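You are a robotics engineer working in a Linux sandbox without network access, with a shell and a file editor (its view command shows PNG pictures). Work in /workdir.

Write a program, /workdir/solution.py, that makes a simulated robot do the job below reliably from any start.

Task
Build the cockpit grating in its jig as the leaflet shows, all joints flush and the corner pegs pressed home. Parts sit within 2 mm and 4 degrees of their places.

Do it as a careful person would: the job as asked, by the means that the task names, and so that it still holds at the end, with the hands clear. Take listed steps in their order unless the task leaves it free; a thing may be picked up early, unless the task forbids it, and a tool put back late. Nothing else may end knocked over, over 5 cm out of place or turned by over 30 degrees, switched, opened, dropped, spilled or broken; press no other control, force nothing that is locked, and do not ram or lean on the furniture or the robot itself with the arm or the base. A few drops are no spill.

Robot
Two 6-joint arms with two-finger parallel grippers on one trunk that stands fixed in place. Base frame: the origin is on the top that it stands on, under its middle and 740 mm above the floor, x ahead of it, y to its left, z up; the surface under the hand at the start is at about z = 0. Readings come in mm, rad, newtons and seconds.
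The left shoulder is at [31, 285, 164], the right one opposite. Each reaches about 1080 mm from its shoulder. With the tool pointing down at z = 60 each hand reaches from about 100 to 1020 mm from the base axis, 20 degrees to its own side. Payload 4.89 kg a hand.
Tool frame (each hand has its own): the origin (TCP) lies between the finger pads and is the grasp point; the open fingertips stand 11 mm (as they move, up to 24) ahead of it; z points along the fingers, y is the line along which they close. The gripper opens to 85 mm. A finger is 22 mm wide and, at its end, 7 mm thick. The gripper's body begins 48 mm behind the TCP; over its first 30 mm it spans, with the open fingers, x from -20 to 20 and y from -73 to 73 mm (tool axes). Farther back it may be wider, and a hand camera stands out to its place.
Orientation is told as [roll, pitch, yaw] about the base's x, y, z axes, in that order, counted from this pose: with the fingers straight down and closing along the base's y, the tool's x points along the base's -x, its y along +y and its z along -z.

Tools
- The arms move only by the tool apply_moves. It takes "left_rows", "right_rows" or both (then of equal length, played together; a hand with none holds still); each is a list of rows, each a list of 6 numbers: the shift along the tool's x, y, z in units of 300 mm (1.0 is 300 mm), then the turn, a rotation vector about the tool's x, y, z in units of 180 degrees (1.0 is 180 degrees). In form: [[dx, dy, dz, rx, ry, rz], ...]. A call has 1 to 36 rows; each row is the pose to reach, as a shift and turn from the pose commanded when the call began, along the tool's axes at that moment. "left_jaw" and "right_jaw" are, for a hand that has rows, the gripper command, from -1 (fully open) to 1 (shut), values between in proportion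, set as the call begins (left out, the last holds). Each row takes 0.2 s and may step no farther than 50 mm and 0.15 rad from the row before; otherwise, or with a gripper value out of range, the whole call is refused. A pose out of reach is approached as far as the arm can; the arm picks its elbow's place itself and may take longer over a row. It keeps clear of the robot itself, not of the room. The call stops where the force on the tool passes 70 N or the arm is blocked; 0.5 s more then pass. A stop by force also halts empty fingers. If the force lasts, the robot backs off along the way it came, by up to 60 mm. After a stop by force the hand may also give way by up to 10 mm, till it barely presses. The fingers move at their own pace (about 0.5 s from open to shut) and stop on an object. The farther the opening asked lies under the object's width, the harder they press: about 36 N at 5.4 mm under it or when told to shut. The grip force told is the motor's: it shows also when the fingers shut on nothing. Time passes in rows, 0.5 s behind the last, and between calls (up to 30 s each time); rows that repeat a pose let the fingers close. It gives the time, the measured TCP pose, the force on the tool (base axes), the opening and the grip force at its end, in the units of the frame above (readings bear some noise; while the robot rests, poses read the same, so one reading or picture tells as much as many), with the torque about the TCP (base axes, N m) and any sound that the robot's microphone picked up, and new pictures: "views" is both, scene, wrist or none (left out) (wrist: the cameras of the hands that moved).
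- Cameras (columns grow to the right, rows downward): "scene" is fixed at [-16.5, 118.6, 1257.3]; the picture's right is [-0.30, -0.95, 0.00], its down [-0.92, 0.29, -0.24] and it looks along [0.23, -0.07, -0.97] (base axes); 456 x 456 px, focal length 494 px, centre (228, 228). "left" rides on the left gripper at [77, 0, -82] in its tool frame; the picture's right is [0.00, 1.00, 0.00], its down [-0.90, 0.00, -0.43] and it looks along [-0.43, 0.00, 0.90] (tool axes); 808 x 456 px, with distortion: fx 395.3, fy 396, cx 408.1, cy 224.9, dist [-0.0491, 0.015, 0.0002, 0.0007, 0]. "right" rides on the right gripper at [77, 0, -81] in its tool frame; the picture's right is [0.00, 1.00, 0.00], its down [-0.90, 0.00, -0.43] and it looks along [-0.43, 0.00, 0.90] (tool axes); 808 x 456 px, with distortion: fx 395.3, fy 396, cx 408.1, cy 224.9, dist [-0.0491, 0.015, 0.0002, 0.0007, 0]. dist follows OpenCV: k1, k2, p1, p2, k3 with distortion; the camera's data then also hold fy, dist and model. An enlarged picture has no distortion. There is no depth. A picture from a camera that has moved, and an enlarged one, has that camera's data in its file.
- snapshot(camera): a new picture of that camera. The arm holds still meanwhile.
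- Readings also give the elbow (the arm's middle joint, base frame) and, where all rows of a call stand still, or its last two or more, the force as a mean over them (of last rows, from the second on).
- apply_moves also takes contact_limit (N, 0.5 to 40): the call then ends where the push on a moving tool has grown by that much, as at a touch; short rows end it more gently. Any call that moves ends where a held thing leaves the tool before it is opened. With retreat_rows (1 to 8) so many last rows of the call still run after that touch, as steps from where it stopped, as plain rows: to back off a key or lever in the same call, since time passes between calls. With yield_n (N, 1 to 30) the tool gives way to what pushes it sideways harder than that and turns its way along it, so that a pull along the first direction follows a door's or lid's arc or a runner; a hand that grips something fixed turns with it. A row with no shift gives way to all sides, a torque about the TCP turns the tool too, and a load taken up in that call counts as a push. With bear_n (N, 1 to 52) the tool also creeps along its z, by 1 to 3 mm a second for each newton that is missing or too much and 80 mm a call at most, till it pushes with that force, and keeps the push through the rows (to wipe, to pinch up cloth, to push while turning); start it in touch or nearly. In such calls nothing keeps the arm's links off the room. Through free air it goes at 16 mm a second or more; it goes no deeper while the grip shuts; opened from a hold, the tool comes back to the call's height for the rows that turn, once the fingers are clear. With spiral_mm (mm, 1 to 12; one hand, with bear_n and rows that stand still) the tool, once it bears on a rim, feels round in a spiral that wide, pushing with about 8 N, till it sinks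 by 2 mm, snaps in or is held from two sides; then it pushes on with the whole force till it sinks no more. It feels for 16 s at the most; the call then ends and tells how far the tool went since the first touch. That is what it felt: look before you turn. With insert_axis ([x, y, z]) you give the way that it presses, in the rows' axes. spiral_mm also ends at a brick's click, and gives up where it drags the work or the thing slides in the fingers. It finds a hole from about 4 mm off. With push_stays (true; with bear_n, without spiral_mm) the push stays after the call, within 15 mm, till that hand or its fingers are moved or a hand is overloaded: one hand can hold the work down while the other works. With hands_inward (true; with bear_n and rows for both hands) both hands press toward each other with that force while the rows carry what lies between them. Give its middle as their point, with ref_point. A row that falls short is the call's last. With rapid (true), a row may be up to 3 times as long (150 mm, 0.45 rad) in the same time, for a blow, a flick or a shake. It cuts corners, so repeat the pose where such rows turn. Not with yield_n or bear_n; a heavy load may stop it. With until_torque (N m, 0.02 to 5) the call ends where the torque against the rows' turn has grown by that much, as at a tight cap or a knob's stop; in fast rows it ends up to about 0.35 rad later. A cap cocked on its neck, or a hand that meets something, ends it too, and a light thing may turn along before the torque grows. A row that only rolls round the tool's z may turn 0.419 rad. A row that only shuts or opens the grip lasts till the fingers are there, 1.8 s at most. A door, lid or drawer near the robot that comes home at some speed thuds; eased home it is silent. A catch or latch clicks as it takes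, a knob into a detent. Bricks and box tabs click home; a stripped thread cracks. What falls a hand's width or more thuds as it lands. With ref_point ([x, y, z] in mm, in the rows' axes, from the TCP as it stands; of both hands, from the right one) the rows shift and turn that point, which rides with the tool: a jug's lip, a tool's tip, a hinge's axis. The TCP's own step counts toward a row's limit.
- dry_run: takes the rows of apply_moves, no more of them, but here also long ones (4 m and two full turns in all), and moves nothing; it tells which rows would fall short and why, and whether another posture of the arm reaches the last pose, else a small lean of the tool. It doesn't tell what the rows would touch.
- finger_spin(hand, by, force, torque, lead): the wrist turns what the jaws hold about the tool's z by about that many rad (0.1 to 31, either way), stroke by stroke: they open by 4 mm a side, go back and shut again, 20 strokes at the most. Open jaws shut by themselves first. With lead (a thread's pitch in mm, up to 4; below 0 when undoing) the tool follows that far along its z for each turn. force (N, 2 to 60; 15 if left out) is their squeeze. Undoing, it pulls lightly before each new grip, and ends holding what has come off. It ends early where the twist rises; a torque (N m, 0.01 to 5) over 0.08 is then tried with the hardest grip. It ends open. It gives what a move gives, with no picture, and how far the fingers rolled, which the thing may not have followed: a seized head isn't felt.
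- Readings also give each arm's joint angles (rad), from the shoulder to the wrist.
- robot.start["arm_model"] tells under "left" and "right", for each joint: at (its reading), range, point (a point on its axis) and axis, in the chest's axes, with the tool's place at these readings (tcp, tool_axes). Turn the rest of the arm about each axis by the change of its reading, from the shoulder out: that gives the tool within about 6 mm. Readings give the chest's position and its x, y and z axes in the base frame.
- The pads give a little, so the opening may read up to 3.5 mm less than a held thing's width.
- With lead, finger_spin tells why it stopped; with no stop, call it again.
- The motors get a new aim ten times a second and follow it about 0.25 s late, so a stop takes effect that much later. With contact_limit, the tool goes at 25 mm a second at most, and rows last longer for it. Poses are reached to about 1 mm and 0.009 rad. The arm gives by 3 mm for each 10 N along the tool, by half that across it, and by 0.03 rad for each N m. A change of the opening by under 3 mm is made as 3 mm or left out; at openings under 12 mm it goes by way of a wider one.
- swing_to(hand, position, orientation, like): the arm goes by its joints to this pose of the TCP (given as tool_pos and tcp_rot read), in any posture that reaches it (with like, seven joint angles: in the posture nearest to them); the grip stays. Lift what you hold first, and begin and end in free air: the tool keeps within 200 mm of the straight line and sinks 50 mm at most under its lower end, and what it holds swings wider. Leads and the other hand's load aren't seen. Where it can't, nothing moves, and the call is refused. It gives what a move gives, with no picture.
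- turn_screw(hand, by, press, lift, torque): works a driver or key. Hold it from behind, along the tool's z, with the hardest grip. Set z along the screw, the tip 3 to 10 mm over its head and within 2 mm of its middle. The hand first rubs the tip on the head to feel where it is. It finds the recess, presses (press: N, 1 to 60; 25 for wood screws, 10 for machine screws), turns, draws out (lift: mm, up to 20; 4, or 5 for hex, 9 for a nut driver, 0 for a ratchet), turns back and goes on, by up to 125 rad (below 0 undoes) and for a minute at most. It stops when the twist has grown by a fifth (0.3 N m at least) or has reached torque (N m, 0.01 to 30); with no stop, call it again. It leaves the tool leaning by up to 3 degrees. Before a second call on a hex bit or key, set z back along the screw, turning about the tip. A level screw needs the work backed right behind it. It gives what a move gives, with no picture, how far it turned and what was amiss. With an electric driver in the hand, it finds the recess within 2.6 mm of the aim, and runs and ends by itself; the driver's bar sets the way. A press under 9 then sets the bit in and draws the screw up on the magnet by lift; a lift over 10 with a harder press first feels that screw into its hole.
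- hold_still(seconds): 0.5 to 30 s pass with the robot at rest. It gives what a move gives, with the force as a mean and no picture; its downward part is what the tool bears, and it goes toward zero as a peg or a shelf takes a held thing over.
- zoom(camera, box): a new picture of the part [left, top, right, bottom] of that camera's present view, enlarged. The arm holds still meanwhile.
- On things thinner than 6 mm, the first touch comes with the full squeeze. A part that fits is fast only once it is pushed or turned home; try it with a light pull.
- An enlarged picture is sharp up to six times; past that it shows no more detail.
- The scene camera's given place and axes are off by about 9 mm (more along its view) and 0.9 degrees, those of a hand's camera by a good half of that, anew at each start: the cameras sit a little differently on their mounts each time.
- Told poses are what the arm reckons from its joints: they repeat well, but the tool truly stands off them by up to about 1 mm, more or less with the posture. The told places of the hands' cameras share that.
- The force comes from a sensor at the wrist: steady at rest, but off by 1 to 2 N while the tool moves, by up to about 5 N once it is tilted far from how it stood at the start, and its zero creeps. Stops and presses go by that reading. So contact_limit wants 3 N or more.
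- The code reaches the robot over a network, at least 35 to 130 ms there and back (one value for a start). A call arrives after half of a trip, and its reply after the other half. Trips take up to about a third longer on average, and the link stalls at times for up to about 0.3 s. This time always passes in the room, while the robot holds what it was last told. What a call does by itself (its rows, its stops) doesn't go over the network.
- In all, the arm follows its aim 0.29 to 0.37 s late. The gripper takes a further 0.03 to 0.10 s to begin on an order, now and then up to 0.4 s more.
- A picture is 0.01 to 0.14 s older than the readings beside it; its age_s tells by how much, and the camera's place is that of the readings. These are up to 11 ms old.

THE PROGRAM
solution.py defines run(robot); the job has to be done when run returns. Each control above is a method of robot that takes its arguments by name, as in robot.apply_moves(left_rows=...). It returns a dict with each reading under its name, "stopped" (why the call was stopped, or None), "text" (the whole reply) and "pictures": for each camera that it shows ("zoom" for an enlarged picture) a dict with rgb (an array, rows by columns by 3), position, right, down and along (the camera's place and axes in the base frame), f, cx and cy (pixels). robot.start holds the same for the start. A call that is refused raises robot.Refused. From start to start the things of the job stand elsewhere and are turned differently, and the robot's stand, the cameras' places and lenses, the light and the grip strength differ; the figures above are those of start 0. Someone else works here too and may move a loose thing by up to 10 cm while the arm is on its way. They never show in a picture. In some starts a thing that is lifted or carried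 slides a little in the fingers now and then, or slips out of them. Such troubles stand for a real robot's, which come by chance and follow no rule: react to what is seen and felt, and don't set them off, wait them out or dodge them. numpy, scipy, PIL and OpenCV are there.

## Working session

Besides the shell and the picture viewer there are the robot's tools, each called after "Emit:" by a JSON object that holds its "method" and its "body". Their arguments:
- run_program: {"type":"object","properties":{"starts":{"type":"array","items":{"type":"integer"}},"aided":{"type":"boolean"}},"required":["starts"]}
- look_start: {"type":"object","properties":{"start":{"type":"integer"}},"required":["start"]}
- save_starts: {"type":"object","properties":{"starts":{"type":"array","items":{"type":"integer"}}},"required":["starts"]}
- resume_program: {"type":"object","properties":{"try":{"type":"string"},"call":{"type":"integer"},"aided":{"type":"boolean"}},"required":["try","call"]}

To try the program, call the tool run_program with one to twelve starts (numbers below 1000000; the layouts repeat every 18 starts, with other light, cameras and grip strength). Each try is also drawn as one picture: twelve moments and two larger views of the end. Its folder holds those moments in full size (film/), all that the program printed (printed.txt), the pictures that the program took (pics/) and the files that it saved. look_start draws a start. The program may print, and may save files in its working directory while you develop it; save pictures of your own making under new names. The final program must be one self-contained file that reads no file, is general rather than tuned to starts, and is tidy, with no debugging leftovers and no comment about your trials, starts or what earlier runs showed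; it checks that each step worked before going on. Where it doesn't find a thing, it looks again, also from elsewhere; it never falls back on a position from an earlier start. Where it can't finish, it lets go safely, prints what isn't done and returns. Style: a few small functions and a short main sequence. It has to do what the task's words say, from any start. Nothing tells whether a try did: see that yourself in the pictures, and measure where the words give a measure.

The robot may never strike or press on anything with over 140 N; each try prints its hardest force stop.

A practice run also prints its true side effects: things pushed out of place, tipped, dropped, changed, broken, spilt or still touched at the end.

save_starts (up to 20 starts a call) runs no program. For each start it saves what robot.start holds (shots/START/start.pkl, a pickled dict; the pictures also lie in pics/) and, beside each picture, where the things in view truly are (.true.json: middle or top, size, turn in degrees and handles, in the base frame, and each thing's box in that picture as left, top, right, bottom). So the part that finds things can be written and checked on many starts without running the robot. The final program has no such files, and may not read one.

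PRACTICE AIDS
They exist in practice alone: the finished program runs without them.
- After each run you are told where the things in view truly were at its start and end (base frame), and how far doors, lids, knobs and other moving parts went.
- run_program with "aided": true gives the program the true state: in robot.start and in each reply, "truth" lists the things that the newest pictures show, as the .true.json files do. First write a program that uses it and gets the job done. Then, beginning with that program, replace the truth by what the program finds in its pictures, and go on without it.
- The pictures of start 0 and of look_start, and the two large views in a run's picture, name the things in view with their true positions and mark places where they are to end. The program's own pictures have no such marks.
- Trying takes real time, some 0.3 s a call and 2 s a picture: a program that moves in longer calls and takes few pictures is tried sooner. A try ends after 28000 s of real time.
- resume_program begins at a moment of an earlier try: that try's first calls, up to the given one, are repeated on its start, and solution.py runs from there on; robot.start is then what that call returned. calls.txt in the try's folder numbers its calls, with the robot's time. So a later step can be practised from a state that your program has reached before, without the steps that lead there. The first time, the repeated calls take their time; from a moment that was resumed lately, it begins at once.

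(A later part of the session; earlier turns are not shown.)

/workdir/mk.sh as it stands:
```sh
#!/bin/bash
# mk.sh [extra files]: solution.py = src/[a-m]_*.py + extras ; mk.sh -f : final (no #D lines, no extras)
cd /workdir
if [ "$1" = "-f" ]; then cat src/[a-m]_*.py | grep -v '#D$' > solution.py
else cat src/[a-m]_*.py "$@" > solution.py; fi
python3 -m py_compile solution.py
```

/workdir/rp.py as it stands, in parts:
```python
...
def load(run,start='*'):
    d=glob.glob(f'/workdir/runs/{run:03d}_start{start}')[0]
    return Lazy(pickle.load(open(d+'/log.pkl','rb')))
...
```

Emit:
{"method": "run_program", "body": {"starts": [362,363,364,365,366,367,368,369,370,371,372,373]}}

```text
start 362: the program ran to its end; ended at 1433 s after 846 calls; force stops 0; side effects: none; picture: runs/070_start362/film.png
truly, at the start (base frame, mm): long frame rail middle [361.0, 269.0, 10.0], turned 0.0 degrees; long frame rail middle [374.0, 340.0, 10.0], turned -3.0 degrees; long batten middle [382.0, 551.0, 10.0], turned 2.0 degrees; long batten middle [451.0, 408.0, 10.0], turned 6.0 degrees; long batten middle [321.0, 469.0, 10.0], turned -6.0 degrees; short frame rail middle [165.0, 201.0, 10.0], turned -93.0 degrees; short frame rail middle [607.0, -232.0, 10.0], turned -96.0 degrees; short batten middle [307.0, -200.0, 10.0], turned 3.0 degrees; ash batten middle [252.0, -275.0, 10.0], turned -2.0 degrees; short batten middle [194.0, -131.0, 10.0], turned 3.0 degrees; ash batten middle [331.0, -346.0, 10.0], turned -3.0 degrees; short batten middle [318.0, -394.0, 10.0], turned 2.0 degrees; corner peg middle [532.0, -113.0, 5.0], turned -120.0 degrees; corner peg middle [409.0, -305.0, 5.0], turned -81.0 degrees; corner peg middle [405.0, -148.0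, 5.0], turned 114.0 degrees; corner peg middle [182.0, -329.0, 5.0], turned -174.0 degrees
truly, at the end (base frame, mm): long frame rail middle [310.0, 50.0, 25.0], turned 90.0 degrees; long frame rail middle [480.0, 50.0, 25.0], turned -90.0 degrees; long batten middle [355.0, 50.0, 25.0], turned 90.0 degrees; long batten middle [395.0, 50.0, 25.0], turned 90.0 degrees; long batten middle [435.0, 50.0, 25.0], turned -90.0 degrees; short frame rail middle [395.0, -75.0, 25.0], turned 180.0 degrees; short frame rail middle [395.0, 175.0, 25.0], turned 180.0 degrees; short batten middle [395.0, 130.0, 25.0], turned 0.0 degrees; ash batten middle [395.0, 10.0, 25.0], turned 0.0 degrees; short batten middle [395.0, -30.0, 25.0], turned 0.0 degrees; ash batten middle [395.0, 90.0, 25.0], turned 0.0 degrees; short batten middle [395.0, 50.0, 25.0], turned 180.0 degrees; corner peg middle [310.0, -75.0, 33.0], turned 101.0 degrees
The grating is built.

start 363: the program ran to its end; ended at 1361 s after 737 calls; force stops 0; side effects: none; picture: runs/070_start363/film.png
truly, at the start (base frame, mm): long frame rail middle [310.0, 446.0, 10.0], turned 9.0 degrees; long frame rail middle [275.0, 527.0, 10.0], turned -1.0 degrees; long batten middle [392.0, 577.0, 10.0], turned -3.0 degrees; long batten middle [394.0, 634.0, 10.0], turned -3.0 degrees; long batten middle [257.0, 777.0, 10.0], turned -4.0 degrees; short frame rail middle [168.0, 237.0, 10.0], turned 77.0 degrees; short frame rail middle [351.0, 49.0, 10.0], turned -4.0 degrees; short batten middle [352.0, -46.0, 10.0], turned 4.0 degrees; ash batten middle [179.0, -197.0, 10.0], turned 6.0 degrees; short batten middle [257.0, -97.0, 10.0], turned -173.0 degrees; ash batten middle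 [264.0, -150.0, 10.0], turned 0.0 degrees; short batten middle [476.0, -209.0, 10.0], turned 170.0 degrees; corner peg middle [425.0, -100.0, 5.0], turned -101.0 degrees; corner peg middle [505.0, -155.0, 5.0], turned -72.0 degrees; corner peg middle [213.0, 83.0, 5.0], turned -137.0 degrees; corner peg middle [559.0, -153.0, 5.0], turned -80.0 degrees
truly, at the end (base frame, mm): long frame rail middle [480.0, 250.0, 25.0], turned -90.0 degrees; long frame rail middle [310.0, 250.0, 25.0], turned -90.0 degrees; long batten middle [355.0, 250.0, 25.0], turned -90.0 degrees; long batten middle [395.0, 250.0, 25.0], turned -90.0 degrees; long batten middle [435.0, 250.0, 25.0], turned -90.0 degrees; short frame rail middle [396.0, 125.0, 25.0], turned 0.0 degrees; short frame rail middle [395.0, 375.0, 25.0], turned 0.0 degrees; short batten middle [395.0, 250.0, 25.0], turned 0.0 degrees; ash batten middle [395.0, 290.0, 25.0], turned 0.0 degrees; short batten middle [395.0, 170.0, 25.0], turned 180.0 degrees; ash batten middle [395.0, 210.0, 25.0], turned 0.0 degrees; short batten middle [395.0, 330.0, 25.0], turned 180.0 degrees; corner peg middle [311.0, 125.0, 33.0], turned -81.0 degrees; corner peg middle [481.0, 125.0, 33.0], turned -80.0 degrees
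long batten: the fingers did not close on it
The grating is built.

start 364: the program ran to its end; ended at 1379 s after 765 calls; force stops 0; side effects: none; picture: runs/070_start364/film.png
truly, at the start (base frame, mm): long frame rail middle [381.0, 59.0, 10.0], turned 9.0 degrees; long frame rail middle [427.0, 222.0, 10.0], turned 4.0 degrees; long batten middle [332.0, 143.0, 10.0], turned -5.0 degrees; long batten middle [374.0, 347.0, 10.0], turned 6.0 degrees; long batten middle [400.0, 279.0, 10.0], turned 3.0 degrees; short frame rail middle [190.0, -69.0, 10.0], turned -142.0 degrees; short frame rail middle [130.0, -258.0, 10.0], turned -170.0 degrees; short batten middle [287.0, -352.0, 10.0], turned -22.0 degrees; ash batten middle [317.0, -465.0, 10.0], turned 12.0 degrees; short batten middle [561.0, -327.0, 10.0], turned 95.0 degrees; ash batten middle [253.0, -549.0, 10.0], turned -4.0 degrees; short batten middle [207.0, -671.0, 10.0], turned 11.0 degrees; corner peg middle [455.0, -328.0, 5.0], turned 135.0 degrees; corner peg middle [454.0, -440.0, 5.0], turned 12.0 degrees; corner peg middle [437.0, -372.0, 5.0], turned -93.0 degrees; corner peg middle [330.0, -610.0, 5.0], turned 67.0 degrees
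truly, at the end (base frame, mm): long frame rail middle [310.0, -150.0, 25.0], turned 90.0 degrees; long frame rail middle [480.0, -150.0, 25.0], turned 90.0 degrees; long batten middle [435.0, -150.0, 25.0], turned -90.0 degrees; long batten middle [355.0, -150.0, 25.0], turned 90.0 degrees; long batten middle [395.0, -150.0, 25.0], turned 90.0 degrees; short frame rail middle [395.0, -25.0, 25.0], turned 180.0 degrees; short frame rail middle [395.0, -275.0, 25.0], turned -180.0 degrees; short batten middle [395.0, -70.0, 25.0], turned 0.0 degrees; ash batten middle [395.0, -190.0, 25.0], turned -180.0 degrees; short batten middle [395.0, -230.0, 25.0], turned -180.0 degrees; ash batten middle [395.0, -110.0, 25.0], turned -180.0 degrees; short batten middle [395.0, -150.0, 25.0], turned 0.0 degrees; corner peg middle [310.0, -275.0, 33.0], turned -90.0 degrees
short frame rail: it is no longer where it was seen
The grating is built.

start 365: the program ran to its end; ended at 1598 s after 817 calls; force stops 0; side effects: none; picture: runs/070_start365/film.png
truly, at the start (base frame, mm): long frame rail middle [306.0, 325.0, 10.0], turned 178.0 degrees; long frame rail middle [293.0, 383.0, 10.0], turned 0.0 degrees; long batten middle [303.0, 469.0, 10.0], turned 11.0 degrees; long batten middle [443.0, 558.0, 10.0], turned -1.0 degrees; long batten middle [361.0, 632.0, 10.0], turned 14.0 degrees; short frame rail middle [239.0, 184.0, 10.0], turned 83.0 degrees; short frame rail middle [295.0, -32.0, 10.0], turned 5.0 degrees; short batten middle [308.0, -83.0, 10.0], turned -1.0 degrees; ash batten middle [332.0, -151.0, 10.0], turned -6.0 degrees; short batten middle [298.0, -205.0, 10.0], turned 3.0 degrees; ash batten middle [330.0, -247.0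, 10.0], turned 0.0 degrees; short batten middle [356.0, -289.0, 10.0], turned 5.0 degrees; corner peg middle [566.0, -205.0, 5.0], turned -87.0 degrees; corner peg middle [565.0, 42.0, 5.0], turned -39.0 degrees; corner peg middle [455.0, -37.0, 5.0], turned -176.0 degrees; corner peg middle [232.0, -365.0, 5.0], turned -160.0 degrees
truly, at the end (base frame, mm): long frame rail middle [310.0, 150.0, 25.0], turned 90.0 degrees; long frame rail middle [480.0, 150.0, 25.0], turned -90.0 degrees; long batten middle [435.0, 150.0, 25.0], turned -90.0 degrees; long batten middle [395.0, 150.0, 25.0], turned -90.0 degrees; long batten middle [355.0, 150.0, 25.0], turned 90.0 degrees; short frame rail middle [396.0, 275.0, 25.0], turned 0.0 degrees; short frame rail middle [396.0, 25.0, 25.0], turned 0.0 degrees; short batten middle [395.0, 230.0, 25.0], turned 0.0 degrees; ash batten middle [395.0, 110.0, 25.0], turned 0.0 degrees; short batten middle [395.0, 150.0, 25.0], turned 0.0 degrees; ash batten middle [395.0, 190.0, 25.0], turned 0.0 degrees; short batten middle [395.0, 70.0, 25.0], turned 0.0 degrees; corner peg middle [311.0, 25.0, 33.0], turned 101.0 degrees
ash batten: it does not go into its place
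ash batten: it does not go into its place
The grating is built.

start 366: the program ran to its end; ended at 1439 s after 964 calls; force stops 0; side effects: none; picture: runs/070_start366/film.png
truly, at the start (base frame, mm): long frame rail middle [377.0, 166.0, 10.0], turned -4.0 degrees; long frame rail middle [370.0, 218.0, 10.0], turned 0.0 degrees; long batten middle [353.0, 258.0, 10.0], turned 0.0 degrees; long batten middle [334.0, 442.0, 10.0], turned -7.0 degrees; long batten middle [229.0, 306.0, 10.0], turned -5.0 degrees; short frame rail middle [201.0, -105.0, 10.0], turned -73.0 degrees; short frame rail middle [309.0, -235.0, 10.0], turned -1.0 degrees; short batten middle [297.0, -300.0, 10.0], turned -4.0 degrees; ash batten middle [339.0, -368.0, 10.0], turned -8.0 degrees; short batten middle [488.0, -572.0, 10.0], turned -79.0 degrees; ash batten middle [357.0, -423.0, 10.0], turned -1.0 degrees; short batten middle [299.0, -491.0, 10.0], turned 172.0 degrees; corner peg middle [295.0, -562.0, 5.0], turned -30.0 degrees; corner peg middle [584.0, -324.0, 5.0], turned 74.0 degrees; corner peg middle [439.0, -232.0, 5.0], turned -126.0 degrees; corner peg middle [97.0, -305.0, 5.0], turned 87.0 degrees
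truly, at the end (base frame, mm): long frame rail middle [310.0, -50.0, 25.0], turned -90.0 degrees; long frame rail middle [480.0, -50.0, 25.0], turned 90.0 degrees; long batten middle [355.0, -50.0, 25.0], turned -90.0 degrees; long batten middle [435.0, -50.0, 25.0], turned -90.0 degrees; long batten middle [395.0, -50.0, 25.0], turned -90.0 degrees; short frame rail middle [396.0, -175.0, 25.0], turned 0.0 degrees; short frame rail middle [395.0, 75.0, 25.0], turned 0.0 degrees; short batten middle [395.0, -50.0, 25.0], turned 0.0 degrees; ash batten middle [395.0, -10.0, 25.0], turned 0.0 degrees; short batten middle [395.0, 30.0, 25.0], turned 0.0 degrees; ash batten middle [395.0, -90.0, 25.0], turned 0.0 degrees; short batten middle [395.0, -130.0, 25.0], turned 0.0 degrees; corner peg middle [310.0, -175.0, 33.0], turned -99.0 degrees
long batten: it is no longer where it was seen
The grating is built.

start 367: the program ran to its end; ended at 1632 s after 893 calls; force stops 0; side effects: none; picture: runs/070_start367/film.png
truly, at the start (base frame, mm): long frame rail middle [75.0, 241.0, 10.0], turned -146.0 degrees; long frame rail middle [383.0, 607.0, 10.0], turned -6.0 degrees; long batten middle [429.0, 407.0, 10.0], turned 173.0 degrees; long batten middle [322.0, 470.0, 10.0], turned -4.0 degrees; long batten middle [199.0, 529.0, 10.0], turned 2.0 degrees; short frame rail middle [184.0, 27.0, 10.0], turned -82.0 degrees; short frame rail middle [260.0, -104.0, 10.0], turned 1.0 degrees; short batten middle [299.0, -199.0, 10.0], turned 6.0 degrees; ash batten middle [285.0, -426.0, 10.0], turned -28.0 degrees; short batten middle [260.0, -248.0, 10.0], turned 1.0 degrees; ash batten middle [280.0, -301.0, 10.0], turned 5.0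 degrees; short batten middle [280.0, -344.0, 10.0], turned 0.0 degrees; corner peg middle [500.0, 87.0, 5.0], turned -127.0 degrees; corner peg middle [465.0, -74.0, 5.0], turned -96.0 degrees; corner peg middle [540.0, -238.0, 5.0], turned 17.0 degrees; corner peg middle [510.0, 19.0, 5.0], turned 30.0 degrees
truly, at the end (base frame, mm): long frame rail middle [260.0, 100.0, 25.0], turned -90.0 degrees; long frame rail middle [430.0, 100.0, 25.0], turned -90.0 degrees; long batten middle [305.0, 100.0, 25.0], turned 90.0 degrees; long batten middle [385.0, 100.0, 25.0], turned -90.0 degrees; long batten middle [345.0, 100.0, 25.0], turned 90.0 degrees; short frame rail middle [345.0, 225.0, 25.0], turned 0.0 degrees; short frame rail middle [346.0, -25.0, 25.0], turned 0.0 degrees; short batten middle [345.0, 180.0, 25.0], turned 0.0 degrees; ash batten middle [345.0, 140.0, 25.0], turned 0.0 degrees; short batten middle [345.0, 100.0, 25.0], turned 0.0 degrees; ash batten middle [345.0, 60.0, 25.0], turned -180.0 degrees; short batten middle [345.0, 20.0, 25.0], turned 0.0 degrees; corner peg middle [260.0, -25.0, 33.0], turned 85.0 degrees
long batten: the left arm was held up: stopped in row 11 (left hand): the held thing left the tool; the commanded pose is now the measured one
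long batten: the left arm was held up: stopped in row 20 (left hand): the held thing left the tool; the commanded pose is now the measured one
short frame rail: the right arm was held up: stopped in row 7 (right hand): the held thing left the tool; the commanded pose is now the measured one
short batten: the right arm was held up: stopped in row 4 (right hand): the held thing left the tool; the commanded pose is now the measured one
The grating is built.

start 368: the program ran to its end; ended at 1422 s after 810 calls; force stops 0; side effects: none; picture: runs/070_start368/film.png
truly, at the start (base frame, mm): long frame rail middle [309.0, 339.0, 10.0], turned -4.0 degrees; long frame rail middle [313.0, 430.0, 10.0], turned 1.0 degrees; long batten middle [103.0, 139.0, 10.0], turned 86.0 degrees; long batten middle [320.0, 471.0, 10.0], turned 0.0 degrees; long batten middle [394.0, 539.0, 10.0], turned -14.0 degrees; short frame rail middle [195.0, 55.0, 10.0], turned -84.0 degrees; short frame rail middle [235.0, -86.0, 10.0], turned -1.0 degrees; short batten middle [295.0, -150.0, 10.0], turned -2.0 degrees; ash batten middle [295.0, -193.0, 10.0], turned 1.0 degrees; short batten middle [285.0, -240.0, 10.0], turned 1.0 degrees; ash batten middle [58.0, -198.0, 10.0], turned 81.0 degrees; short batten middle [279.0, -366.0, 10.0], turned 6.0 degrees; corner peg middle [621.0, -134.0, 5.0], turned -13.0 degrees; corner peg middle [523.0, -103.0, 5.0], turned 101.0 degrees; leaflet middle [610.0, 168.0, 133.0], turned -83.0 degrees; bar clamp middle [670.0, 630.0, 15.0], turned 86.0 degrees
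truly, at the end (base frame, mm): long frame rail middle [430.0, 100.0, 25.0], turned -90.0 degrees; long frame rail middle [260.0, 100.0, 25.0], turned -90.0 degrees; long batten middle [345.0, 100.0, 25.0], turned 90.0 degrees; long batten middle [385.0, 100.0, 25.0], turned -90.0 degrees; long batten middle [305.0, 100.0, 25.0], turned -90.0 degrees; short frame rail middle [345.0, 225.0, 25.0], turned 0.0 degrees; short frame rail middle [346.0, -25.0, 25.0], turned 0.0 degrees; short batten middle [345.0, 180.0, 25.0], turned 0.0 degrees; ash batten middle [345.0, 140.0, 25.0], turned 0.0 degrees; short batten middle [345.0, 20.0, 25.0], turned 0.0 degrees; ash batten middle [345.0, 60.0, 25.0], turned 180.0 degrees; short batten middle [345.0, 100.0, 25.0], turned 0.0 degrees; corner peg middle [260.0, -25.0, 33.0], turned -97.0 degrees
The grating is built.

start 369: the program ran to its end; ended at 1711 s after 1414 calls; force stops 0; side effects: none; picture: runs/070_start369/film.png
truly, at the start (base frame, mm): long frame rail middle [345.0, 138.0, 10.0], turned 12.0 degrees; long frame rail middle [325.0, 220.0, 10.0], turned -1.0 degrees; long batten middle [383.0, 276.0, 10.0], turned -3.0 degrees; long batten middle [272.0, 347.0, 10.0], turned 6.0 degrees; long batten middle [347.0, 465.0, 10.0], turned 179.0 degrees; short frame rail middle [230.0, -84.0, 10.0], turned -71.0 degrees; short frame rail middle [258.0, -244.0, 10.0], turned -4.0 degrees; short batten middle [336.0, -293.0, 10.0], turned -1.0 degrees; ash batten middle [345.0, -349.0, 10.0], turned 0.0 degrees; short batten middle [354.0, -401.0, 10.0], turned -1.0 degrees; ash batten middle [311.0, -447.0, 10.0], turned 178.0 degrees; short batten middle [304.0, -535.0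, 10.0], turned 8.0 degrees; corner peg middle [478.0, -556.0, 5.0], turned 138.0 degrees; corner peg middle [607.0, -236.0, 5.0], turned -153.0 degrees; corner peg middle [646.0, -314.0, 5.0], turned 23.0 degrees; leaflet middle [717.0, 7.0, 133.0], turned -89.0 degrees
truly, at the end (base frame, mm): long frame rail middle [310.0, -50.0, 25.0], turned 90.0 degrees; long frame rail middle [480.0, -50.0, 25.0], turned -90.0 degrees; long batten middle [355.0, -50.0, 25.0], turned -90.0 degrees; long batten middle [435.0, -50.0, 25.0], turned -90.0 degrees; long batten middle [395.0, -50.0, 25.0], turned 90.0 degrees; short frame rail middle [395.0, 75.0, 25.0], turned 0.0 degrees; short frame rail middle [396.0, -175.0, 25.0], turned 0.0 degrees; short batten middle [395.0, -130.0, 25.0], turned 0.0 degrees; ash batten middle [395.0, -90.0, 25.0], turned 0.0 degrees; short batten middle [395.0, -50.0, 25.0], turned 0.0 degrees; ash batten middle [395.0, -10.0, 25.0], turned 0.0 degrees; short batten middle [395.0, 30.0, 25.0], turned 0.0 degrees; corner peg middle [311.0, -175.0, 33.0], turned -81.0 degrees
corner peg: the left arm was held up: out of reach
corner peg: the left arm was held up: out of reach
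The grating is built.

start 370: the program ran to its end; ended at 1730 s after 956 calls; force stops 0; side effects: none; picture: runs/070_start370/film.png
truly, at the start (base frame, mm): corner peg middle [571.0, -240.0, 5.0], turned -13.0 degrees; leaflet middle [666.0, 133.0, 133.0], turned -89.0 degrees; wooden mallet middle [680.0, -450.0, 30.0], turned -80.0 degrees; bar clamp middle [670.0, 630.0, 15.0], turned 86.0 degrees
truly, at the end (base frame, mm): long frame rail middle [430.0, 100.0, 25.0], turned 90.0 degrees; long frame rail middle [260.0, 100.0, 25.0], turned 90.0 degrees; long batten middle [385.0, 100.0, 25.0], turned -90.0 degrees; long batten middle [345.0, 100.0, 25.0], turned -90.0 degrees; long batten middle [305.0, 100.0, 25.0], turned -90.0 degrees; short frame rail middle [345.0, 225.0, 25.0], turned 180.0 degrees; short frame rail middle [346.0, -25.0, 25.0], turned 0.0 degrees; short batten middle [345.0, 100.0, 25.0], turned 0.0 degrees; ash batten middle [345.0, 60.0, 25.0], turned 0.0 degrees; short batten middle [345.0, 180.0, 25.0], turned 0.0 degrees; ash batten middle [345.0, 140.0, 25.0], turned 180.0 degrees; short batten middle [345.0, 20.0, 25.0], turned 180.0 degrees; corner peg middle [261.0, -25.0, 33.0], turned -121.0 degrees
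long frame rail: the left arm was held up: stopped in row 24 (left hand): the held thing left the tool; the commanded pose is now the measured one
long batten: the left arm was held up: stopped in row 12 (left hand): the held thing left the tool; the commanded pose is now the measured one
corner peg: the right arm was held up: stopped in row 9 (right hand): the held thing left the tool; the commanded pose is now the measured one
The grating is built.

start 371: the program ran to its end; ended at 1332 s after 723 calls; force stops 0; side effects: none; picture: runs/070_start371/film.png
truly, at the start (base frame, mm): long frame rail middle [322.0, 245.0, 10.0], turned 0.0 degrees; long frame rail middle [285.0, 323.0, 10.0], turned -2.0 degrees; long batten middle [370.0, 372.0, 10.0], turned 0.0 degrees; long batten middle [349.0, 413.0, 10.0], turned -2.0 degrees; long batten middle [403.0, 576.0, 10.0], turned 144.0 degrees; short frame rail middle [206.0, 74.0, 10.0], turned -63.0 degrees; short frame rail middle [273.0, -139.0, 10.0], turned -14.0 degrees; short batten middle [330.0, -206.0, 10.0], turned 0.0 degrees; ash batten middle [357.0, -247.0, 10.0], turned -1.0 degrees; short batten middle [242.0, -297.0, 10.0], turned -176.0 degrees; ash batten middle [591.0, -304.0, 10.0], turned -98.0 degrees; short batten middle [273.0, -468.0, 10.0], turned 2.0 degrees; corner peg middle [133.0, -132.0, 5.0], turned -38.0 degrees; corner peg middle [274.0, -374.0, 5.0], turned 110.0 degrees; corner peg middle [540.0, 8.0, 5.0], turned -175.0 degrees; corner peg middle [532.0, -129.0, 5.0], turned 67.0 degrees
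truly, at the end (base frame, mm): long frame rail middle [310.0, 50.0, 25.0], turned -90.0 degrees; long frame rail middle [480.0, 50.0, 25.0], turned -90.0 degrees; long batten middle [395.0, 50.0, 25.0], turned -90.0 degrees; long batten middle [355.0, 50.0, 25.0], turned -90.0 degrees; long batten middle [435.0, 50.0, 25.0], turned 90.0 degrees; short frame rail middle [396.0, -75.0, 25.0], turned 0.0 degrees; short frame rail middle [395.0, 175.0, 25.0], turned 0.0 degrees; short batten middle [395.0, 130.0, 25.0], turned 0.0 degrees; ash batten middle [395.0, 90.0, 25.0], turned 0.0 degrees; short batten middle [395.0, -30.0, 25.0], turned 180.0 degrees; ash batten middle [395.0, 10.0, 25.0], turned 180.0 degrees; short batten middle [395.0, 50.0, 25.0], turned 0.0 degrees; corner peg middle [310.0, -75.0, 33.0], turned -80.0 degrees
The grating is built.

start 372: the program ran to its end; ended at 1552 s after 1026 calls; force stops 0; side effects: none; picture: runs/070_start372/film.png
truly, at the start (base frame, mm): long frame rail middle [336.0, 233.0, 10.0], turned -3.0 degrees; long frame rail middle [337.0, 296.0, 10.0], turned 0.0 degrees; long batten middle [360.0, 353.0, 10.0], turned 0.0 degrees; long batten middle [423.0, 416.0, 10.0], turned -180.0 degrees; long batten middle [398.0, 574.0, 10.0], turned 53.0 degrees; short frame rail middle [181.0, 42.0, 10.0], turned 102.0 degrees; short frame rail middle [288.0, -123.0, 10.0], turned -2.0 degrees; short batten middle [254.0, -183.0, 10.0], turned -6.0 degrees; ash batten middle [228.0, -269.0, 10.0], turned 26.0 degrees; short batten middle [502.0, -299.0, 10.0], turned 83.0 degrees; ash batten middle [291.0, -388.0, 10.0], turned -3.0 degrees; short batten middle [367.0, -516.0, 10.0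], turned 172.0 degrees; corner peg middle [485.0, -66.0, 5.0], turned -50.0 degrees; corner peg middle [480.0, 112.0, 5.0], turned 138.0 degrees; corner peg middle [468.0, -11.0, 5.0], turned -169.0 degrees; corner peg middle [209.0, -444.0, 5.0], turned -29.0 degrees
truly, at the end (base frame, mm): long frame rail middle [260.0, 50.0, 25.0], turned 90.0 degrees; long frame rail middle [430.0, 50.0, 25.0], turned 90.0 degrees; long batten middle [345.0, 50.0, 25.0], turned -90.0 degrees; long batten middle [385.0, 50.0, 25.0], turned 90.0 degrees; long batten middle [305.0, 50.0, 25.0], turned 90.0 degrees; short frame rail middle [345.0, 175.0, 25.0], turned 180.0 degrees; short frame rail middle [346.0, -75.0, 25.0], turned 0.0 degrees; short batten middle [345.0, 130.0, 25.0], turned 0.0 degrees; ash batten middle [345.0, 90.0, 25.0], turned 180.0 degrees; short batten middle [345.0, 50.0, 25.0], turned 180.0 degrees; ash batten middle [345.0, 10.0, 25.0], turned 0.0 degrees; short batten middle [345.0, -30.0, 25.0], turned 180.0 degrees; corner peg middle [260.0, -75.0, 33.0], turned 123.0 degrees
long batten: the left arm was held up: out of reach
The grating is built.

start 373: the program ran to its end; ended at 1285 s after 707 calls; force stops 0; side effects: none; picture: runs/070_start373/film.png
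truly, at the start (base frame, mm): long frame rail middle [381.0, 257.0, 10.0], turned 6.0 degrees; long frame rail middle [370.0, 318.0, 10.0], turned 0.0 degrees; long batten middle [384.0, 376.0, 10.0], turned 0.0 degrees; long batten middle [394.0, 419.0, 10.0], turned 2.0 degrees; long batten middle [260.0, 486.0, 10.0], turned 178.0 degrees; short frame rail middle [227.0, 10.0, 10.0], turned -80.0 degrees; short frame rail middle [212.0, -130.0, 10.0], turned -178.0 degrees; short batten middle [587.0, -78.0, 10.0], turned -88.0 degrees; ash batten middle [330.0, -253.0, 10.0], turned 0.0 degrees; short batten middle [348.0, -299.0, 10.0], turned 4.0 degrees; ash batten middle [330.0, -347.0, 10.0], turned 0.0 degrees; short batten middle [266.0, -517.0, 10.0], turned -85.0 degrees; corner peg middle [241.0, -179.0, 5.0], turned -79.0 degrees; corner peg middle [411.0, -170.0, 5.0], turned -99.0 degrees; corner peg middle [544.0, -244.0, 5.0], turned 168.0 degrees; corner peg middle [546.0, -405.0, 5.0], turned -82.0 degrees
truly, at the end (base frame, mm): long frame rail middle [480.0, 50.0, 25.0], turned 90.0 degrees; long frame rail middle [310.0, 50.0, 25.0], turned 90.0 degrees; long batten middle [355.0, 50.0, 25.0], turned -90.0 degrees; long batten middle [395.0, 50.0, 25.0], turned 90.0 degrees; long batten middle [435.0, 50.0, 25.0], turned 90.0 degrees; short frame rail middle [395.0, 175.0, 25.0], turned 0.0 degrees; short frame rail middle [396.0, -75.0, 25.0], turned -180.0 degrees; short batten middle [395.0, 50.0, 25.0], turned 0.0 degrees; ash batten middle [395.0, 90.0, 25.0], turned 0.0 degrees; short batten middle [395.0, -30.0, 25.0], turned 0.0 degrees; ash batten middle [395.0, 10.0, 25.0], turned 0.0 degrees; short batten middle [395.0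, 130.0, 25.0], turned 0.0 degrees; corner peg middle [311.0, -75.0, 33.0], turned -100.0 degrees
long frame rail: it is no longer where it was seen
The grating is built.
```

```bash
cd /workdir && python3 - <<'EOF'
import json,os
d='runs/070_start365/pics/'
all_=sorted([f[:-4] for f in os.listdir(d) if f.endswith('.png')],key=lambda n:int(n.split('_')[0]))
for n in all_[-66:-20]:
    j=json.load(open(d+n+'.json'))
    print(n,[round(v) for v in j['position']],[round(v,2) for v in j['along']],end=' | ')
EOF
```

```text
320_right [308, -29, 401] [0.0, 0.01, -1.0] | 323_right [325, -213, 298] [-0.04, 0.53, -0.85] | 327_right [186, -41, 165] [0.43, 0.04, -0.9] | 336_right [187, -44, 119] [0.43, 0.05, -0.9] | 340_right [274, 24, 163] [0.43, -0.0, -0.9] | 357_right [322, -84, 399] [0.0, 0.01, -1.0] | 360_right [322, -266, 298] [0.01, 0.53, -0.85] | 364_right [199, -82, 164] [0.43, -0.0, -0.9] | 372_right [199, -82, 119] [0.43, -0.01, -0.9] | 376_right [275, 230, 163] [0.43, -0.0, -0.9] | 393_right [308, -205, 399] [0.0, 0.0, -1.0] | 396_right [319, -390, 296] [-0.03, 0.53, -0.85] | 400_right [189, -211, 164] [0.43, 0.02, -0.9] | 407_right [190, -211, 119] [0.43, 0.02, -0.9] | 412_right [275, 149, 162] [0.43, -0.0, -0.9] | 432_left [341, 623, 398] [0.0, 0.0, -1.0] | 443_left [352, 476, 399] [0.0, 0.0, -1.0] | 456_right [373, -291, 398] [0.01, 0.0, -1.0] | 459_right [380, -472, 296] [-0.02, 0.53, -0.85] | 464_right [246, -297, 164] [0.43, 0.04, -0.9] | 471_right [247, -298, 120] [0.43, 0.04, -0.9] | 475_right [274, 70, 162] [0.43, -0.0, -0.9] | 492_right [342, -248, 399] [0.0, 0.0, -1.0] | 495_right [345, -431, 298] [0.0, 0.53, -0.85] | 499_right [221, -248, 164] [0.43, 0.0, -0.9] | 506_right [221, -248, 119] [0.43, 0.0, -0.9] | 510_right [275, 190, 162] [0.43, -0.0, -0.9] |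 522_right [273, 190, 162] [0.43, -0.01, -0.9] | 532_right [274, 189, 162] [0.43, 0.0, -0.9] | 550_right [344, -247, 399] [0.01, -0.0, -1.0] | 553_right [344, -430, 298] [0.01, 0.53, -0.85] | 558_right [438, -246, 163] [-0.43, -0.0, -0.9] | 565_right [439, -247, 119] [-0.43, -0.0, -0.9] | 569_right [514, 188, 162] [-0.43, 0.0, -0.9] | 588_right [344, -150, 399] [0.01, 0.0, -1.0] | 591_right [328, -332, 299] [0.06, 0.52, -0.85] | 595_right [223, -140, 164] [0.43, -0.04, -0.9] | 603_right [224, -141, 119] [0.43, -0.04, -0.9] | 607_right [273, 109, 162] [0.43, -0.0, -0.9] | 618_right [273, 109, 161] [0.43, 0.0, -0.9] | 630_right [275, 110, 161] [0.43, -0.01, -0.9] | 647_right [344, -152, 399] [0.01, 0.0, -1.0] | 650_right [329, -333, 299] [0.06, 0.52, -0.85] | 655_right [440, -162, 164] [-0.43, 0.05, -0.9] | 662_right [440, -163, 120] [-0.43, 0.05, -0.9] | 666_right [512, 109, 163] [-0.42, 0.0, -0.91] | 
```

```bash
cd /workdir && python3 - <<'EOF'
from PIL import Image, ImageDraw
d='runs/070_start365/pics/'
names=['495_right','506_right','510_right','532_right','553_right','569_right']
W=Image.new('RGB',(808*2,456*3))
for i,n in enumerate(names):
    im=Image.open(d+n+'.png').convert('RGB'); ImageDraw.Draw(im).text((5,5),n,fill='yellow')
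    W.paste(im,((i%2)*808,(i//2)*456))
W.save('tmp/m365.png')
EOF
```

```text
(no output)
```

View /workdir/tmp/m365.png

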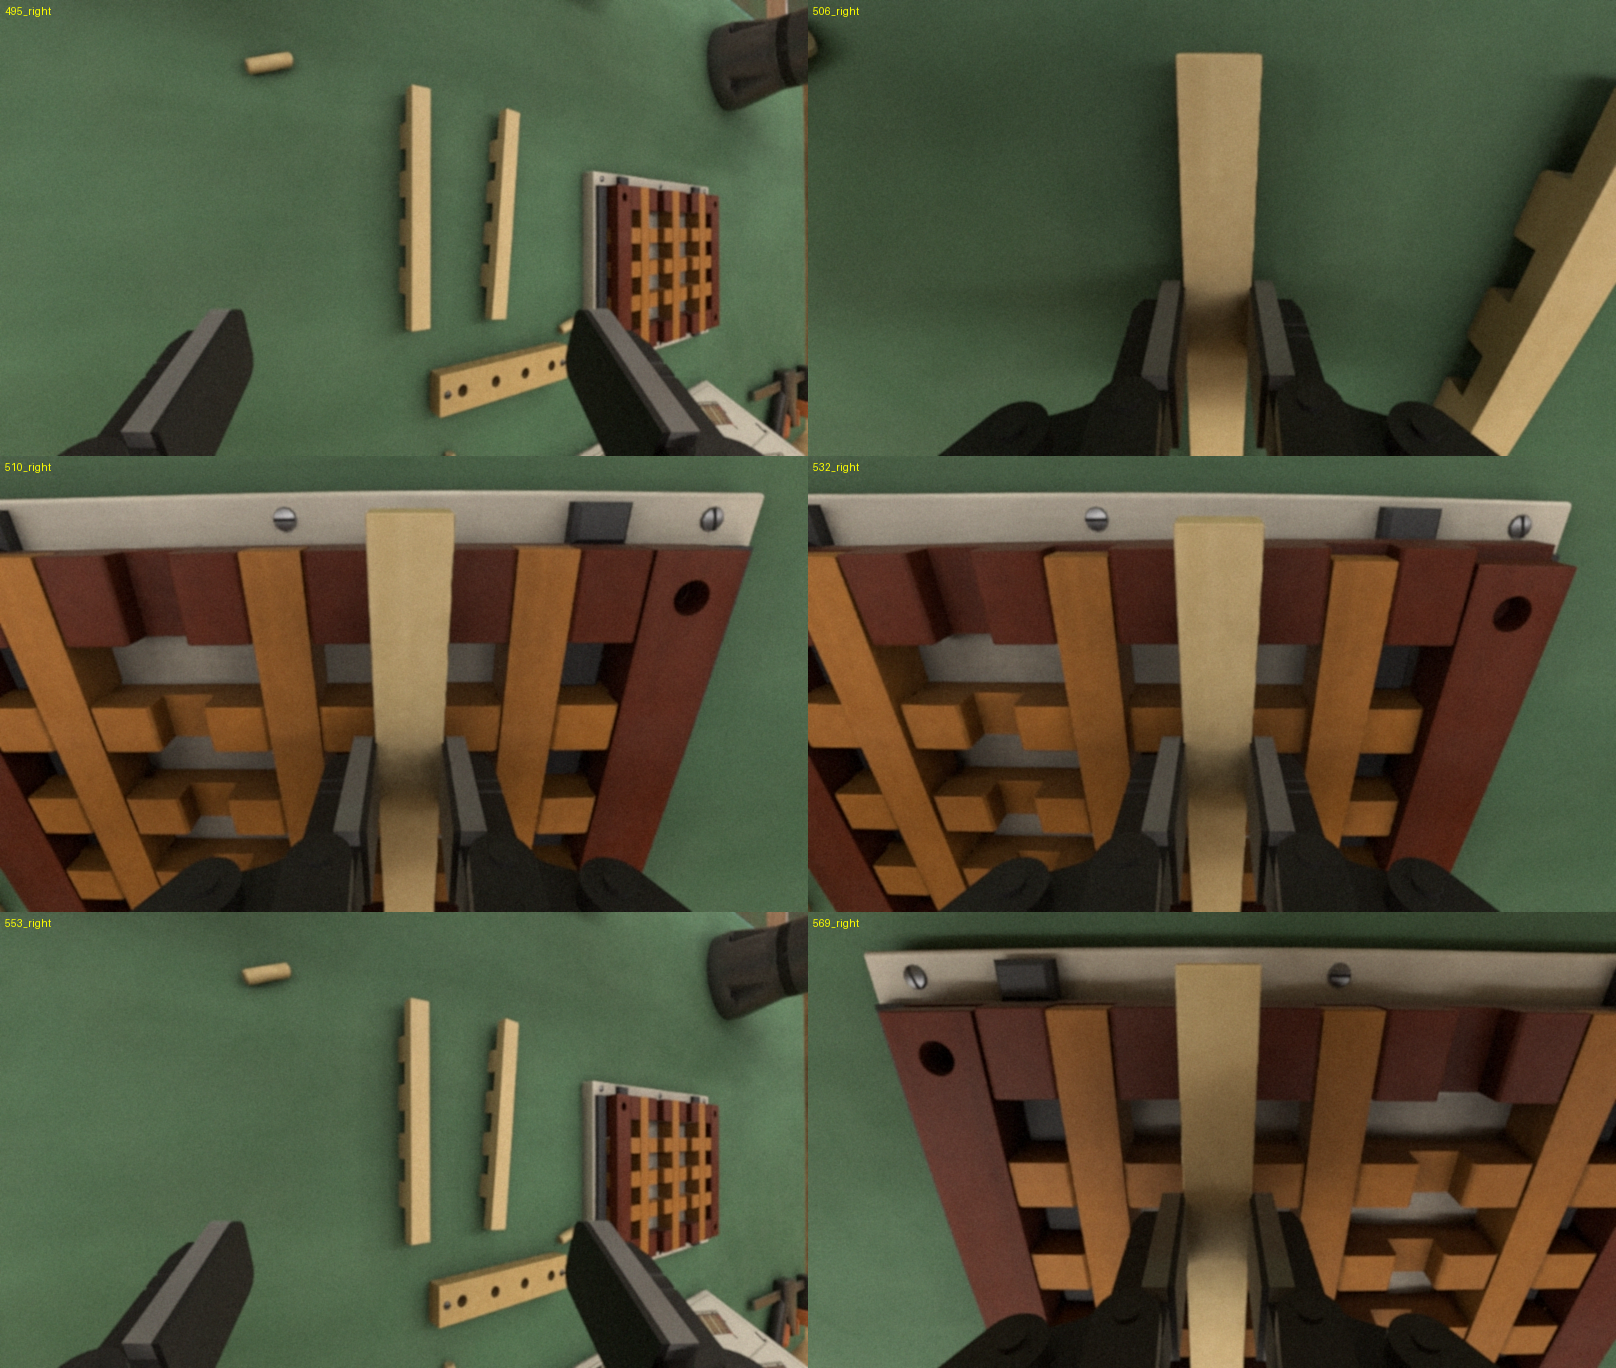

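```bash
cd /workdir; ./mk.sh src/dev.py; cat sm.sh
```

```text
#!/bin/bash
# sm.sh RUN : summary of each start's dbg
for d in /workdir/runs/$(printf %03d $1)_start*; do echo "== ${d##*/} $(grep -h '^cal left' $d/dbg.txt | sed 's/.*\] \[/[/' | cut -c1-18) $(tail -2 $d/printed.txt | head -1 | cut -c1-110)"
awk '/^(long|short|ash|corner)/{part=$1" "$2; n++} /TROUBLE|^ spare|^ held/{print "  #" n, part, substr($0,1,100)}' $d/dbg.txt | sed 's/ \[.time.*//' | cut -c1-125; done
```

Emit:
{"method": "run_program", "body": {"starts": [365,369]}}

```text
start 365: the program ran to its end; ended at 1520 s after 821 calls; force stops 1, the hardest at 70 N; side effects: none; picture: runs/071_start365/film.png
truly, at the start (base frame, mm): long frame rail middle [306.0, 325.0, 10.0], turned 178.0 degrees; long frame rail middle [293.0, 383.0, 10.0], turned 0.0 degrees; long batten middle [303.0, 469.0, 10.0], turned 11.0 degrees; long batten middle [443.0, 558.0, 10.0], turned -1.0 degrees; long batten middle [361.0, 632.0, 10.0], turned 14.0 degrees; short frame rail middle [239.0, 184.0, 10.0], turned 83.0 degrees; short frame rail middle [295.0, -32.0, 10.0], turned 5.0 degrees; short batten middle [308.0, -83.0, 10.0], turned -1.0 degrees; ash batten middle [332.0, -151.0, 10.0], turned -6.0 degrees; short batten middle [298.0, -205.0, 10.0], turned 3.0 degrees; ash batten middle [330.0, -247.0, 10.0], turned 0.0 degrees; short batten middle [356.0, -289.0, 10.0], turned 5.0 degrees; corner peg middle [566.0, -205.0, 5.0], turned -87.0 degrees; corner peg middle [565.0, 42.0, 5.0], turned -39.0 degrees; corner peg middle [455.0, -37.0, 5.0], turned -176.0 degrees; corner peg middle [232.0, -365.0, 5.0], turned -160.0 degrees
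truly, at the end (base frame, mm): long frame rail middle [310.0, 150.0, 25.0], turned 90.0 degrees; long frame rail middle [480.0, 150.0, 25.0], turned -90.0 degrees; long batten middle [435.0, 150.0, 25.0], turned -90.0 degrees; long batten middle [395.0, 150.0, 25.0], turned -90.0 degrees; long batten middle [355.0, 150.0, 25.0], turned 90.0 degrees; short frame rail middle [395.0, 275.0, 25.0], turned 0.0 degrees; short frame rail middle [396.0, 25.0, 25.0], turned 0.0 degrees; short batten middle [395.0, 230.0, 25.0], turned 0.0 degrees; ash batten middle [395.0, 110.0, 25.0], turned 0.0 degrees; short batten middle [395.0, 150.0, 25.0], turned 0.0 degrees; ash batten middle [395.0, 190.0, 25.0], turned 0.0 degrees; short batten middle [395.0, 70.0, 25.0], turned 0.0 degrees; corner peg middle [481.0, 25.0, 33.0], turned -96.0 degrees; corner peg middle [310.0, 25.0, 33.0], turned 100.0 degrees; corner peg middle [480.0, 275.0, 33.0], turned -96.0 degrees; corner peg middle [310.0, 276.0, 33.0], turned 103.0 degrees
long batten: the left arm was held up: stopped in row 11 (left hand): the held thing left the tool; the commanded pose is now the measured one
short batten: it is no longer where it was seen
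corner peg: the right arm was held up: stopped in row 19 (right hand): the held thing left the tool; the commanded pose is now the measured one
The grating is built.
real 643 pics 124

start 369: the program ran to its end; ended at 1680 s after 1409 calls; force stops 0; side effects: none; picture: runs/071_start369/film.png
truly, at the start (base frame, mm): long frame rail middle [345.0, 138.0, 10.0], turned 12.0 degrees; long frame rail middle [325.0, 220.0, 10.0], turned -1.0 degrees; long batten middle [383.0, 276.0, 10.0], turned -3.0 degrees; long batten middle [272.0, 347.0, 10.0], turned 6.0 degrees; long batten middle [347.0, 465.0, 10.0], turned 179.0 degrees; short frame rail middle [230.0, -84.0, 10.0], turned -71.0 degrees; short frame rail middle [258.0, -244.0, 10.0], turned -4.0 degrees; short batten middle [336.0, -293.0, 10.0], turned -1.0 degrees; ash batten middle [345.0, -349.0, 10.0], turned 0.0 degrees; short batten middle [354.0, -401.0, 10.0], turned -1.0 degrees; ash batten middle [311.0, -447.0, 10.0], turned 178.0 degrees; short batten middle [304.0, -535.0, 10.0], turned 8.0 degrees; corner peg middle [478.0, -556.0, 5.0], turned 138.0 degrees; corner peg middle [607.0, -236.0, 5.0], turned -153.0 degrees; corner peg middle [646.0, -314.0, 5.0], turned 23.0 degrees; leaflet middle [717.0, 7.0, 133.0], turned -89.0 degrees
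truly, at the end (base frame, mm): long frame rail middle [310.0, -50.0, 25.0], turned 90.0 degrees; long frame rail middle [480.0, -50.0, 25.0], turned -90.0 degrees; long batten middle [355.0, -50.0, 25.0], turned -90.0 degrees; long batten middle [435.0, -50.0, 25.0], turned -90.0 degrees; long batten middle [395.0, -50.0, 25.0], turned 90.0 degrees; short frame rail middle [395.0, 75.0, 25.0], turned 0.0 degrees; short frame rail middle [396.0, -175.0, 25.0], turned 0.0 degrees; short batten middle [395.0, -130.0, 25.0], turned 0.0 degrees; ash batten middle [395.0, -90.0, 25.0], turned 0.0 degrees; short batten middle [395.0, -50.0, 25.0], turned 0.0 degrees; ash batten middle [395.0, -10.0, 25.0], turned 0.0 degrees; short batten middle [395.0, 30.0, 25.0], turned 0.0 degrees; corner peg middle [311.0, -175.0, 33.0], turned 121.0 degrees; corner peg middle [480.0, 75.0, 33.0], turned -82.0 degrees; corner peg middle [310.0, 75.0, 33.0], turned -82.0 degrees; corner peg middle [481.0, -175.0, 33.0], turned -81.0 degrees
corner peg: the left arm was held up: out of reach
corner peg: the left arm was held up: out of reach
The grating is built.
real 766 pics 142
```

```bash
cd /workdir && ./mk.sh -f; grep -E '^(long|short|ash|corner)|laid|felt|press|bear|TROUBLE|inhand' runs/071_start365/dbg.txt | sed -n '/^short batten/,/^corner/p' | cut -c1-150
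```

```text
short batten [80.  0.]
 inhand [-0.1  0.1  0.4 -0.   0.6  0.1] 0.73 True 55 59
 laid [ 0.1  0.1  6.4 -0.  -0.2 -0.1]
 press -0.25
 press -0.15
short batten [0. 0.]
TROUBLE it is no longer where it was seen 63 ['time: 549.3\n', 'time: 673.7\n']
 inhand [-0.1  0.2  0.4 -0.   0.6 -0.1] 0.68 True 55 67
 laid [ 0.5  0.1  6.7 -0.   0.3 -0.2]
 press -0.05
 press -0.45
short batten [-80.   0.]
 inhand [-0.   0.1  0.5  0.   0.8  0.1] 0.72 True 56 74
 laid [ 0.5  0.1  7.4 -0.1 -0.2  0. ]
 press -0.35
 press 0.05
ash batten [40.  0.]
 inhand [-0.   0.2  0.2 -0.   0.8  0.1] 0.87 True 83 79
 laid [ 0.2 -0.   7.   0.1  0.3 -0. ]
 press -0.05
 press -0.05
ash batten [-40.   0.]
 inhand [-0.4 -0.   0.3  0.   0.8  0.1] 0.87 True 82 84
 laid [ 0.3  0.2  8.3  0.1 -0.  -0. ]
 felt [-0.9 -1.1  7.1  0.8 -0.2  0.2]
 press -0.05
 press -0.35
corner peg [125. -85.]
```

```bash
cd /workdir && python3 - <<'EOF'
import glob,re,collections
import numpy as np
# heights after lowering / feeling, by part, in all recent dev runs
rows=collections.defaultdict(list)
for f in sorted(glob.glob('runs/05[0-7]_*/dbg.txt')+glob.glob('runs/071_*/dbg.txt')):
    part=None; seq=[]
    for l in open(f):
        if re.match('(long|short|ash|corner) ',l): part=' '.join(l.split()[:2])
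        m=re.match(r' (laid|felt) \[(.*)\]',l)
        if m:
            z=float(m.group(2).split()[2])
            if m.group(1)=='laid': seq=[z]; rows[part].append((f[5:17],seq))
            else: seq.append(z)
        m=re.match(r' press (\S+)',l)
        if m and seq and not any(isinstance(s,str) for s in seq) and part!='corner peg': seq.append('p'+m.group(1))
for p,r in rows.items():
    z=np.array([s[0] for _,s in r])
    print(p,len(z),np.histogram(z,[-5,0,1,2,3,4,5,6,7,8,9,10,12,20])[0])
print([ (n,s) for n,s in rows['ash batten'] if len(s)>2 or s[0]>7.3])
print([ (n,s) for p in ('short batten','short frame') for n,s in rows[p] if len(s)>2 or s[0]>7.3])
EOF
```

```text
long frame 83 [ 0 25 17 11  5  4 14  4  3  0  0  0  0]
long batten 114 [ 5 48 22  6  4 12  9  5  3  0  0  0  0]
short frame 76 [ 0  0  0  0  0  0 26 38  2  3  5  2  0]
short batten 115 [ 0  0  0  0  0  1 28 53 10 10  7  6  0]
ash batten 81 [ 0  0  0  0  0  1 13 42  7 11  5  2  0]
[('053_start305', [8.0, 5.8, 'p0.01']), ('053_start305', [8.0, 6.3, 'p0.11']), ('053_start319', [9.3, 9.3, 9.2]), ('053_start319', [9.3, 9.3, 9.1]), ('053_start319', [9.6, 9.7, 9.6]), ('053_start319', [7.4, 'p0.09']), ('056_start328', [8.4, 6.4, 'p-0.03']), ('056_start329', [7.5, 'p0.06']), ('056_start330', [7.4, 'p-0.45']), ('056_start330', [10.5, 8.7, 8.3]), ('056_start330', [11.9, 9.8, 9.4]), ('056_start330', [7.8, 'p0.95']), ('056_start336', [8.1, 6.1, 'p-0.36']), ('056_start337', [8.8, 5.4, 'p0.08']), ('057_start340', [8.6, 6.0, 'p0.09']), ('057_start341', [8.7, 6.4, 'p-0.45']), ('057_start342', [9.1, 5.9, 'p-0.36']), ('057_start343', [8.8, 6.2, 'p-0.82']), ('057_start347', [8.1, 7.9, 'p0.14']), ('057_start347', [8.6, 0.3, 'p0.14']), ('057_start348', [7.8, 'p-0.28']), ('057_start349', [9.1, 6.7, 'p-0.36']), ('071_start365',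 [8.3, 7.1, 'p-0.05'])]
[('053_start303', [9.2, 6.6, 'p-0.22']), ('053_start303', [8.8, 6.6, 'p-0.42']), ('053_start304', [9.2, 7.0, 'p-0.32']), ('053_start305', [10.1, 6.7, 'p-0.09']), ('053_start305', [9.5, 7.1, 'p-0.19']), ('053_start310', [8.7, 5.1, 'p-0.85']), ('053_start310', [8.7, 6.3, 'p-0.55']), ('053_start318', [8.8, 5.8, 'p0.15']), ('053_start318', [8.5, 5.0, 'p0.25']), ('054_start320', [8.2, 6.2, 'p-0.32']), ('054_start321', [8.3, 6.1, 'p-0.22']), ('054_start322', [7.6, 'p-0.46']), ('054_start323', [8.7, 7.7, 'p-0.19']), ('054_start325', [9.0, 6.8, 'p-0.89']), ('056_start327', [9.2, 7.0, 'p-0.02']), ('056_start327', [8.9, 5.8, 'p-0.12']), ('056_start328', [10.8, 7.8, 'p-0.13']), ('056_start329', [7.4, 'p-0.04']), ('056_start337', [10.2, 0.5, 'p-0.12']), ('056_start337', [10.0, 7.1, 'p0.08']), ('057_start338', [10.5, 6.0, 'p9.82']), ('057_start342', [7.8, 'p-0.16']), ('057_start344', [10.1, 6.8, 'p0.01']), ('057_start344', [9.8, 6.4, 'p0.21']), ('057_start346', [9.0, 6.7, 'p-0.03']), ('057_start348', [7.8, 'p-0.18']), ('057_start348', [8.5, 7.0, 'p-0.08']), ('071_start365', [7.4, 'p-0.35']), ('053_start304', [8.5, 5.6, 'p-0.42']), ('053_start305', [9.9, 5.2, 'p0.01']), ('054_start325', [8.1, 5.8, 'p0.05']), ('054_start325', [10.8, 5.5, 'p-0.79']), ('056_start332', [9.2, 6.4, 'p-0.29']), ('056_start334', [10.2, 6.1, 'p0.14']), ('056_start337', [8.8, 5.8, 'p-0.07']), ('057_start340', [9.9, 4.9, 'p-0.11']), ('057_start346', [9.7, 6.7, 'p0.33']), ('071_start365', [9.7, 5.9, 'p4.13'])]
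```

```bash
cd /workdir && python3 - <<'EOF'
import os
d='runs/070_start365/pics/'
pics=sorted([f[:-4] for f in os.listdir(d) if f.endswith('.png')],key=lambda n:int(n.split('_')[0]))
L=[l.split() for l in open('runs/070_start365/calls.txt')]
snaps=[l for l in L if l[3]=='snapshot']
pics=pics[-len(snaps):]
m={p:s for p,s in zip(pics,snaps)}
for p in ('506_right','510_right','522_right','532_right','550_right','569_right','607_right','618_right','630_right'): print(p,m[p])
a=int(m['510_right'][0])
print(' | '.join(' '.join(l[:2]+[l[3][:5]]) for l in L[a-1:a+32]))
EOF
python3 - <<'EOF'
from PIL import Image, ImageDraw
d='/workdir/runs/070_start365/pics/'
names=['510_right','522_right','607_right','618_right','630_right','666_right']
W=Image.new('RGB',(808*2,260*3))
for i,n in enumerate(names):
    im=Image.open(d+n+'.png').convert('RGB').crop((0,0,808,260)); ImageDraw.Draw(im).text((5,5),n,fill='yellow')
    W.paste(im,((i%2)*808,(i//2)*260))
W.save('/workdir/tmp/m365.png')
EOF
```

```text
506_right ['457', '783.9', 's', 'snapshot']
510_right ['461', '791.9', 's', 'snapshot']
522_right ['472', '827.2', 's', 'snapshot']
532_right ['481', '860.0', 's', 'snapshot']
550_right ['498', '909.5', 's', 'snapshot']
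569_right ['517', '941.4', 's', 'snapshot']
607_right ['553', '1004.2', 's', 'snapshot']
618_right ['564', '1039.0', 's', 'snapshot']
630_right ['575', '1074.2', 's', 'snapshot']
461 791.9 snaps | 462 793.4 apply | 463 795.5 apply | 464 796.9 apply | 465 798.1 apply | 466 804.3 apply | 467 821.7 apply | 468 823.0 apply | 469 824.4 apply | 470 825.7 apply | 471 827.1 apply | 472 827.2 snaps | 473 828.6 apply | 474 830.8 apply | 475 832.0 apply | 476 849.5 apply | 477 855.6 apply | 478 857.0 apply | 479 858.5 apply | 480 859.9 apply | 481 860.0 snaps | 482 861.4 apply | 483 863.5 apply | 484 864.9 apply | 485 866.4 apply | 486 867.5 apply | 487 873.4 apply | 488 890.9 apply | 489 892.2 apply | 490 896.8 apply | 491 898.1 apply | 492 902.0 apply | 493 903.6 apply
```

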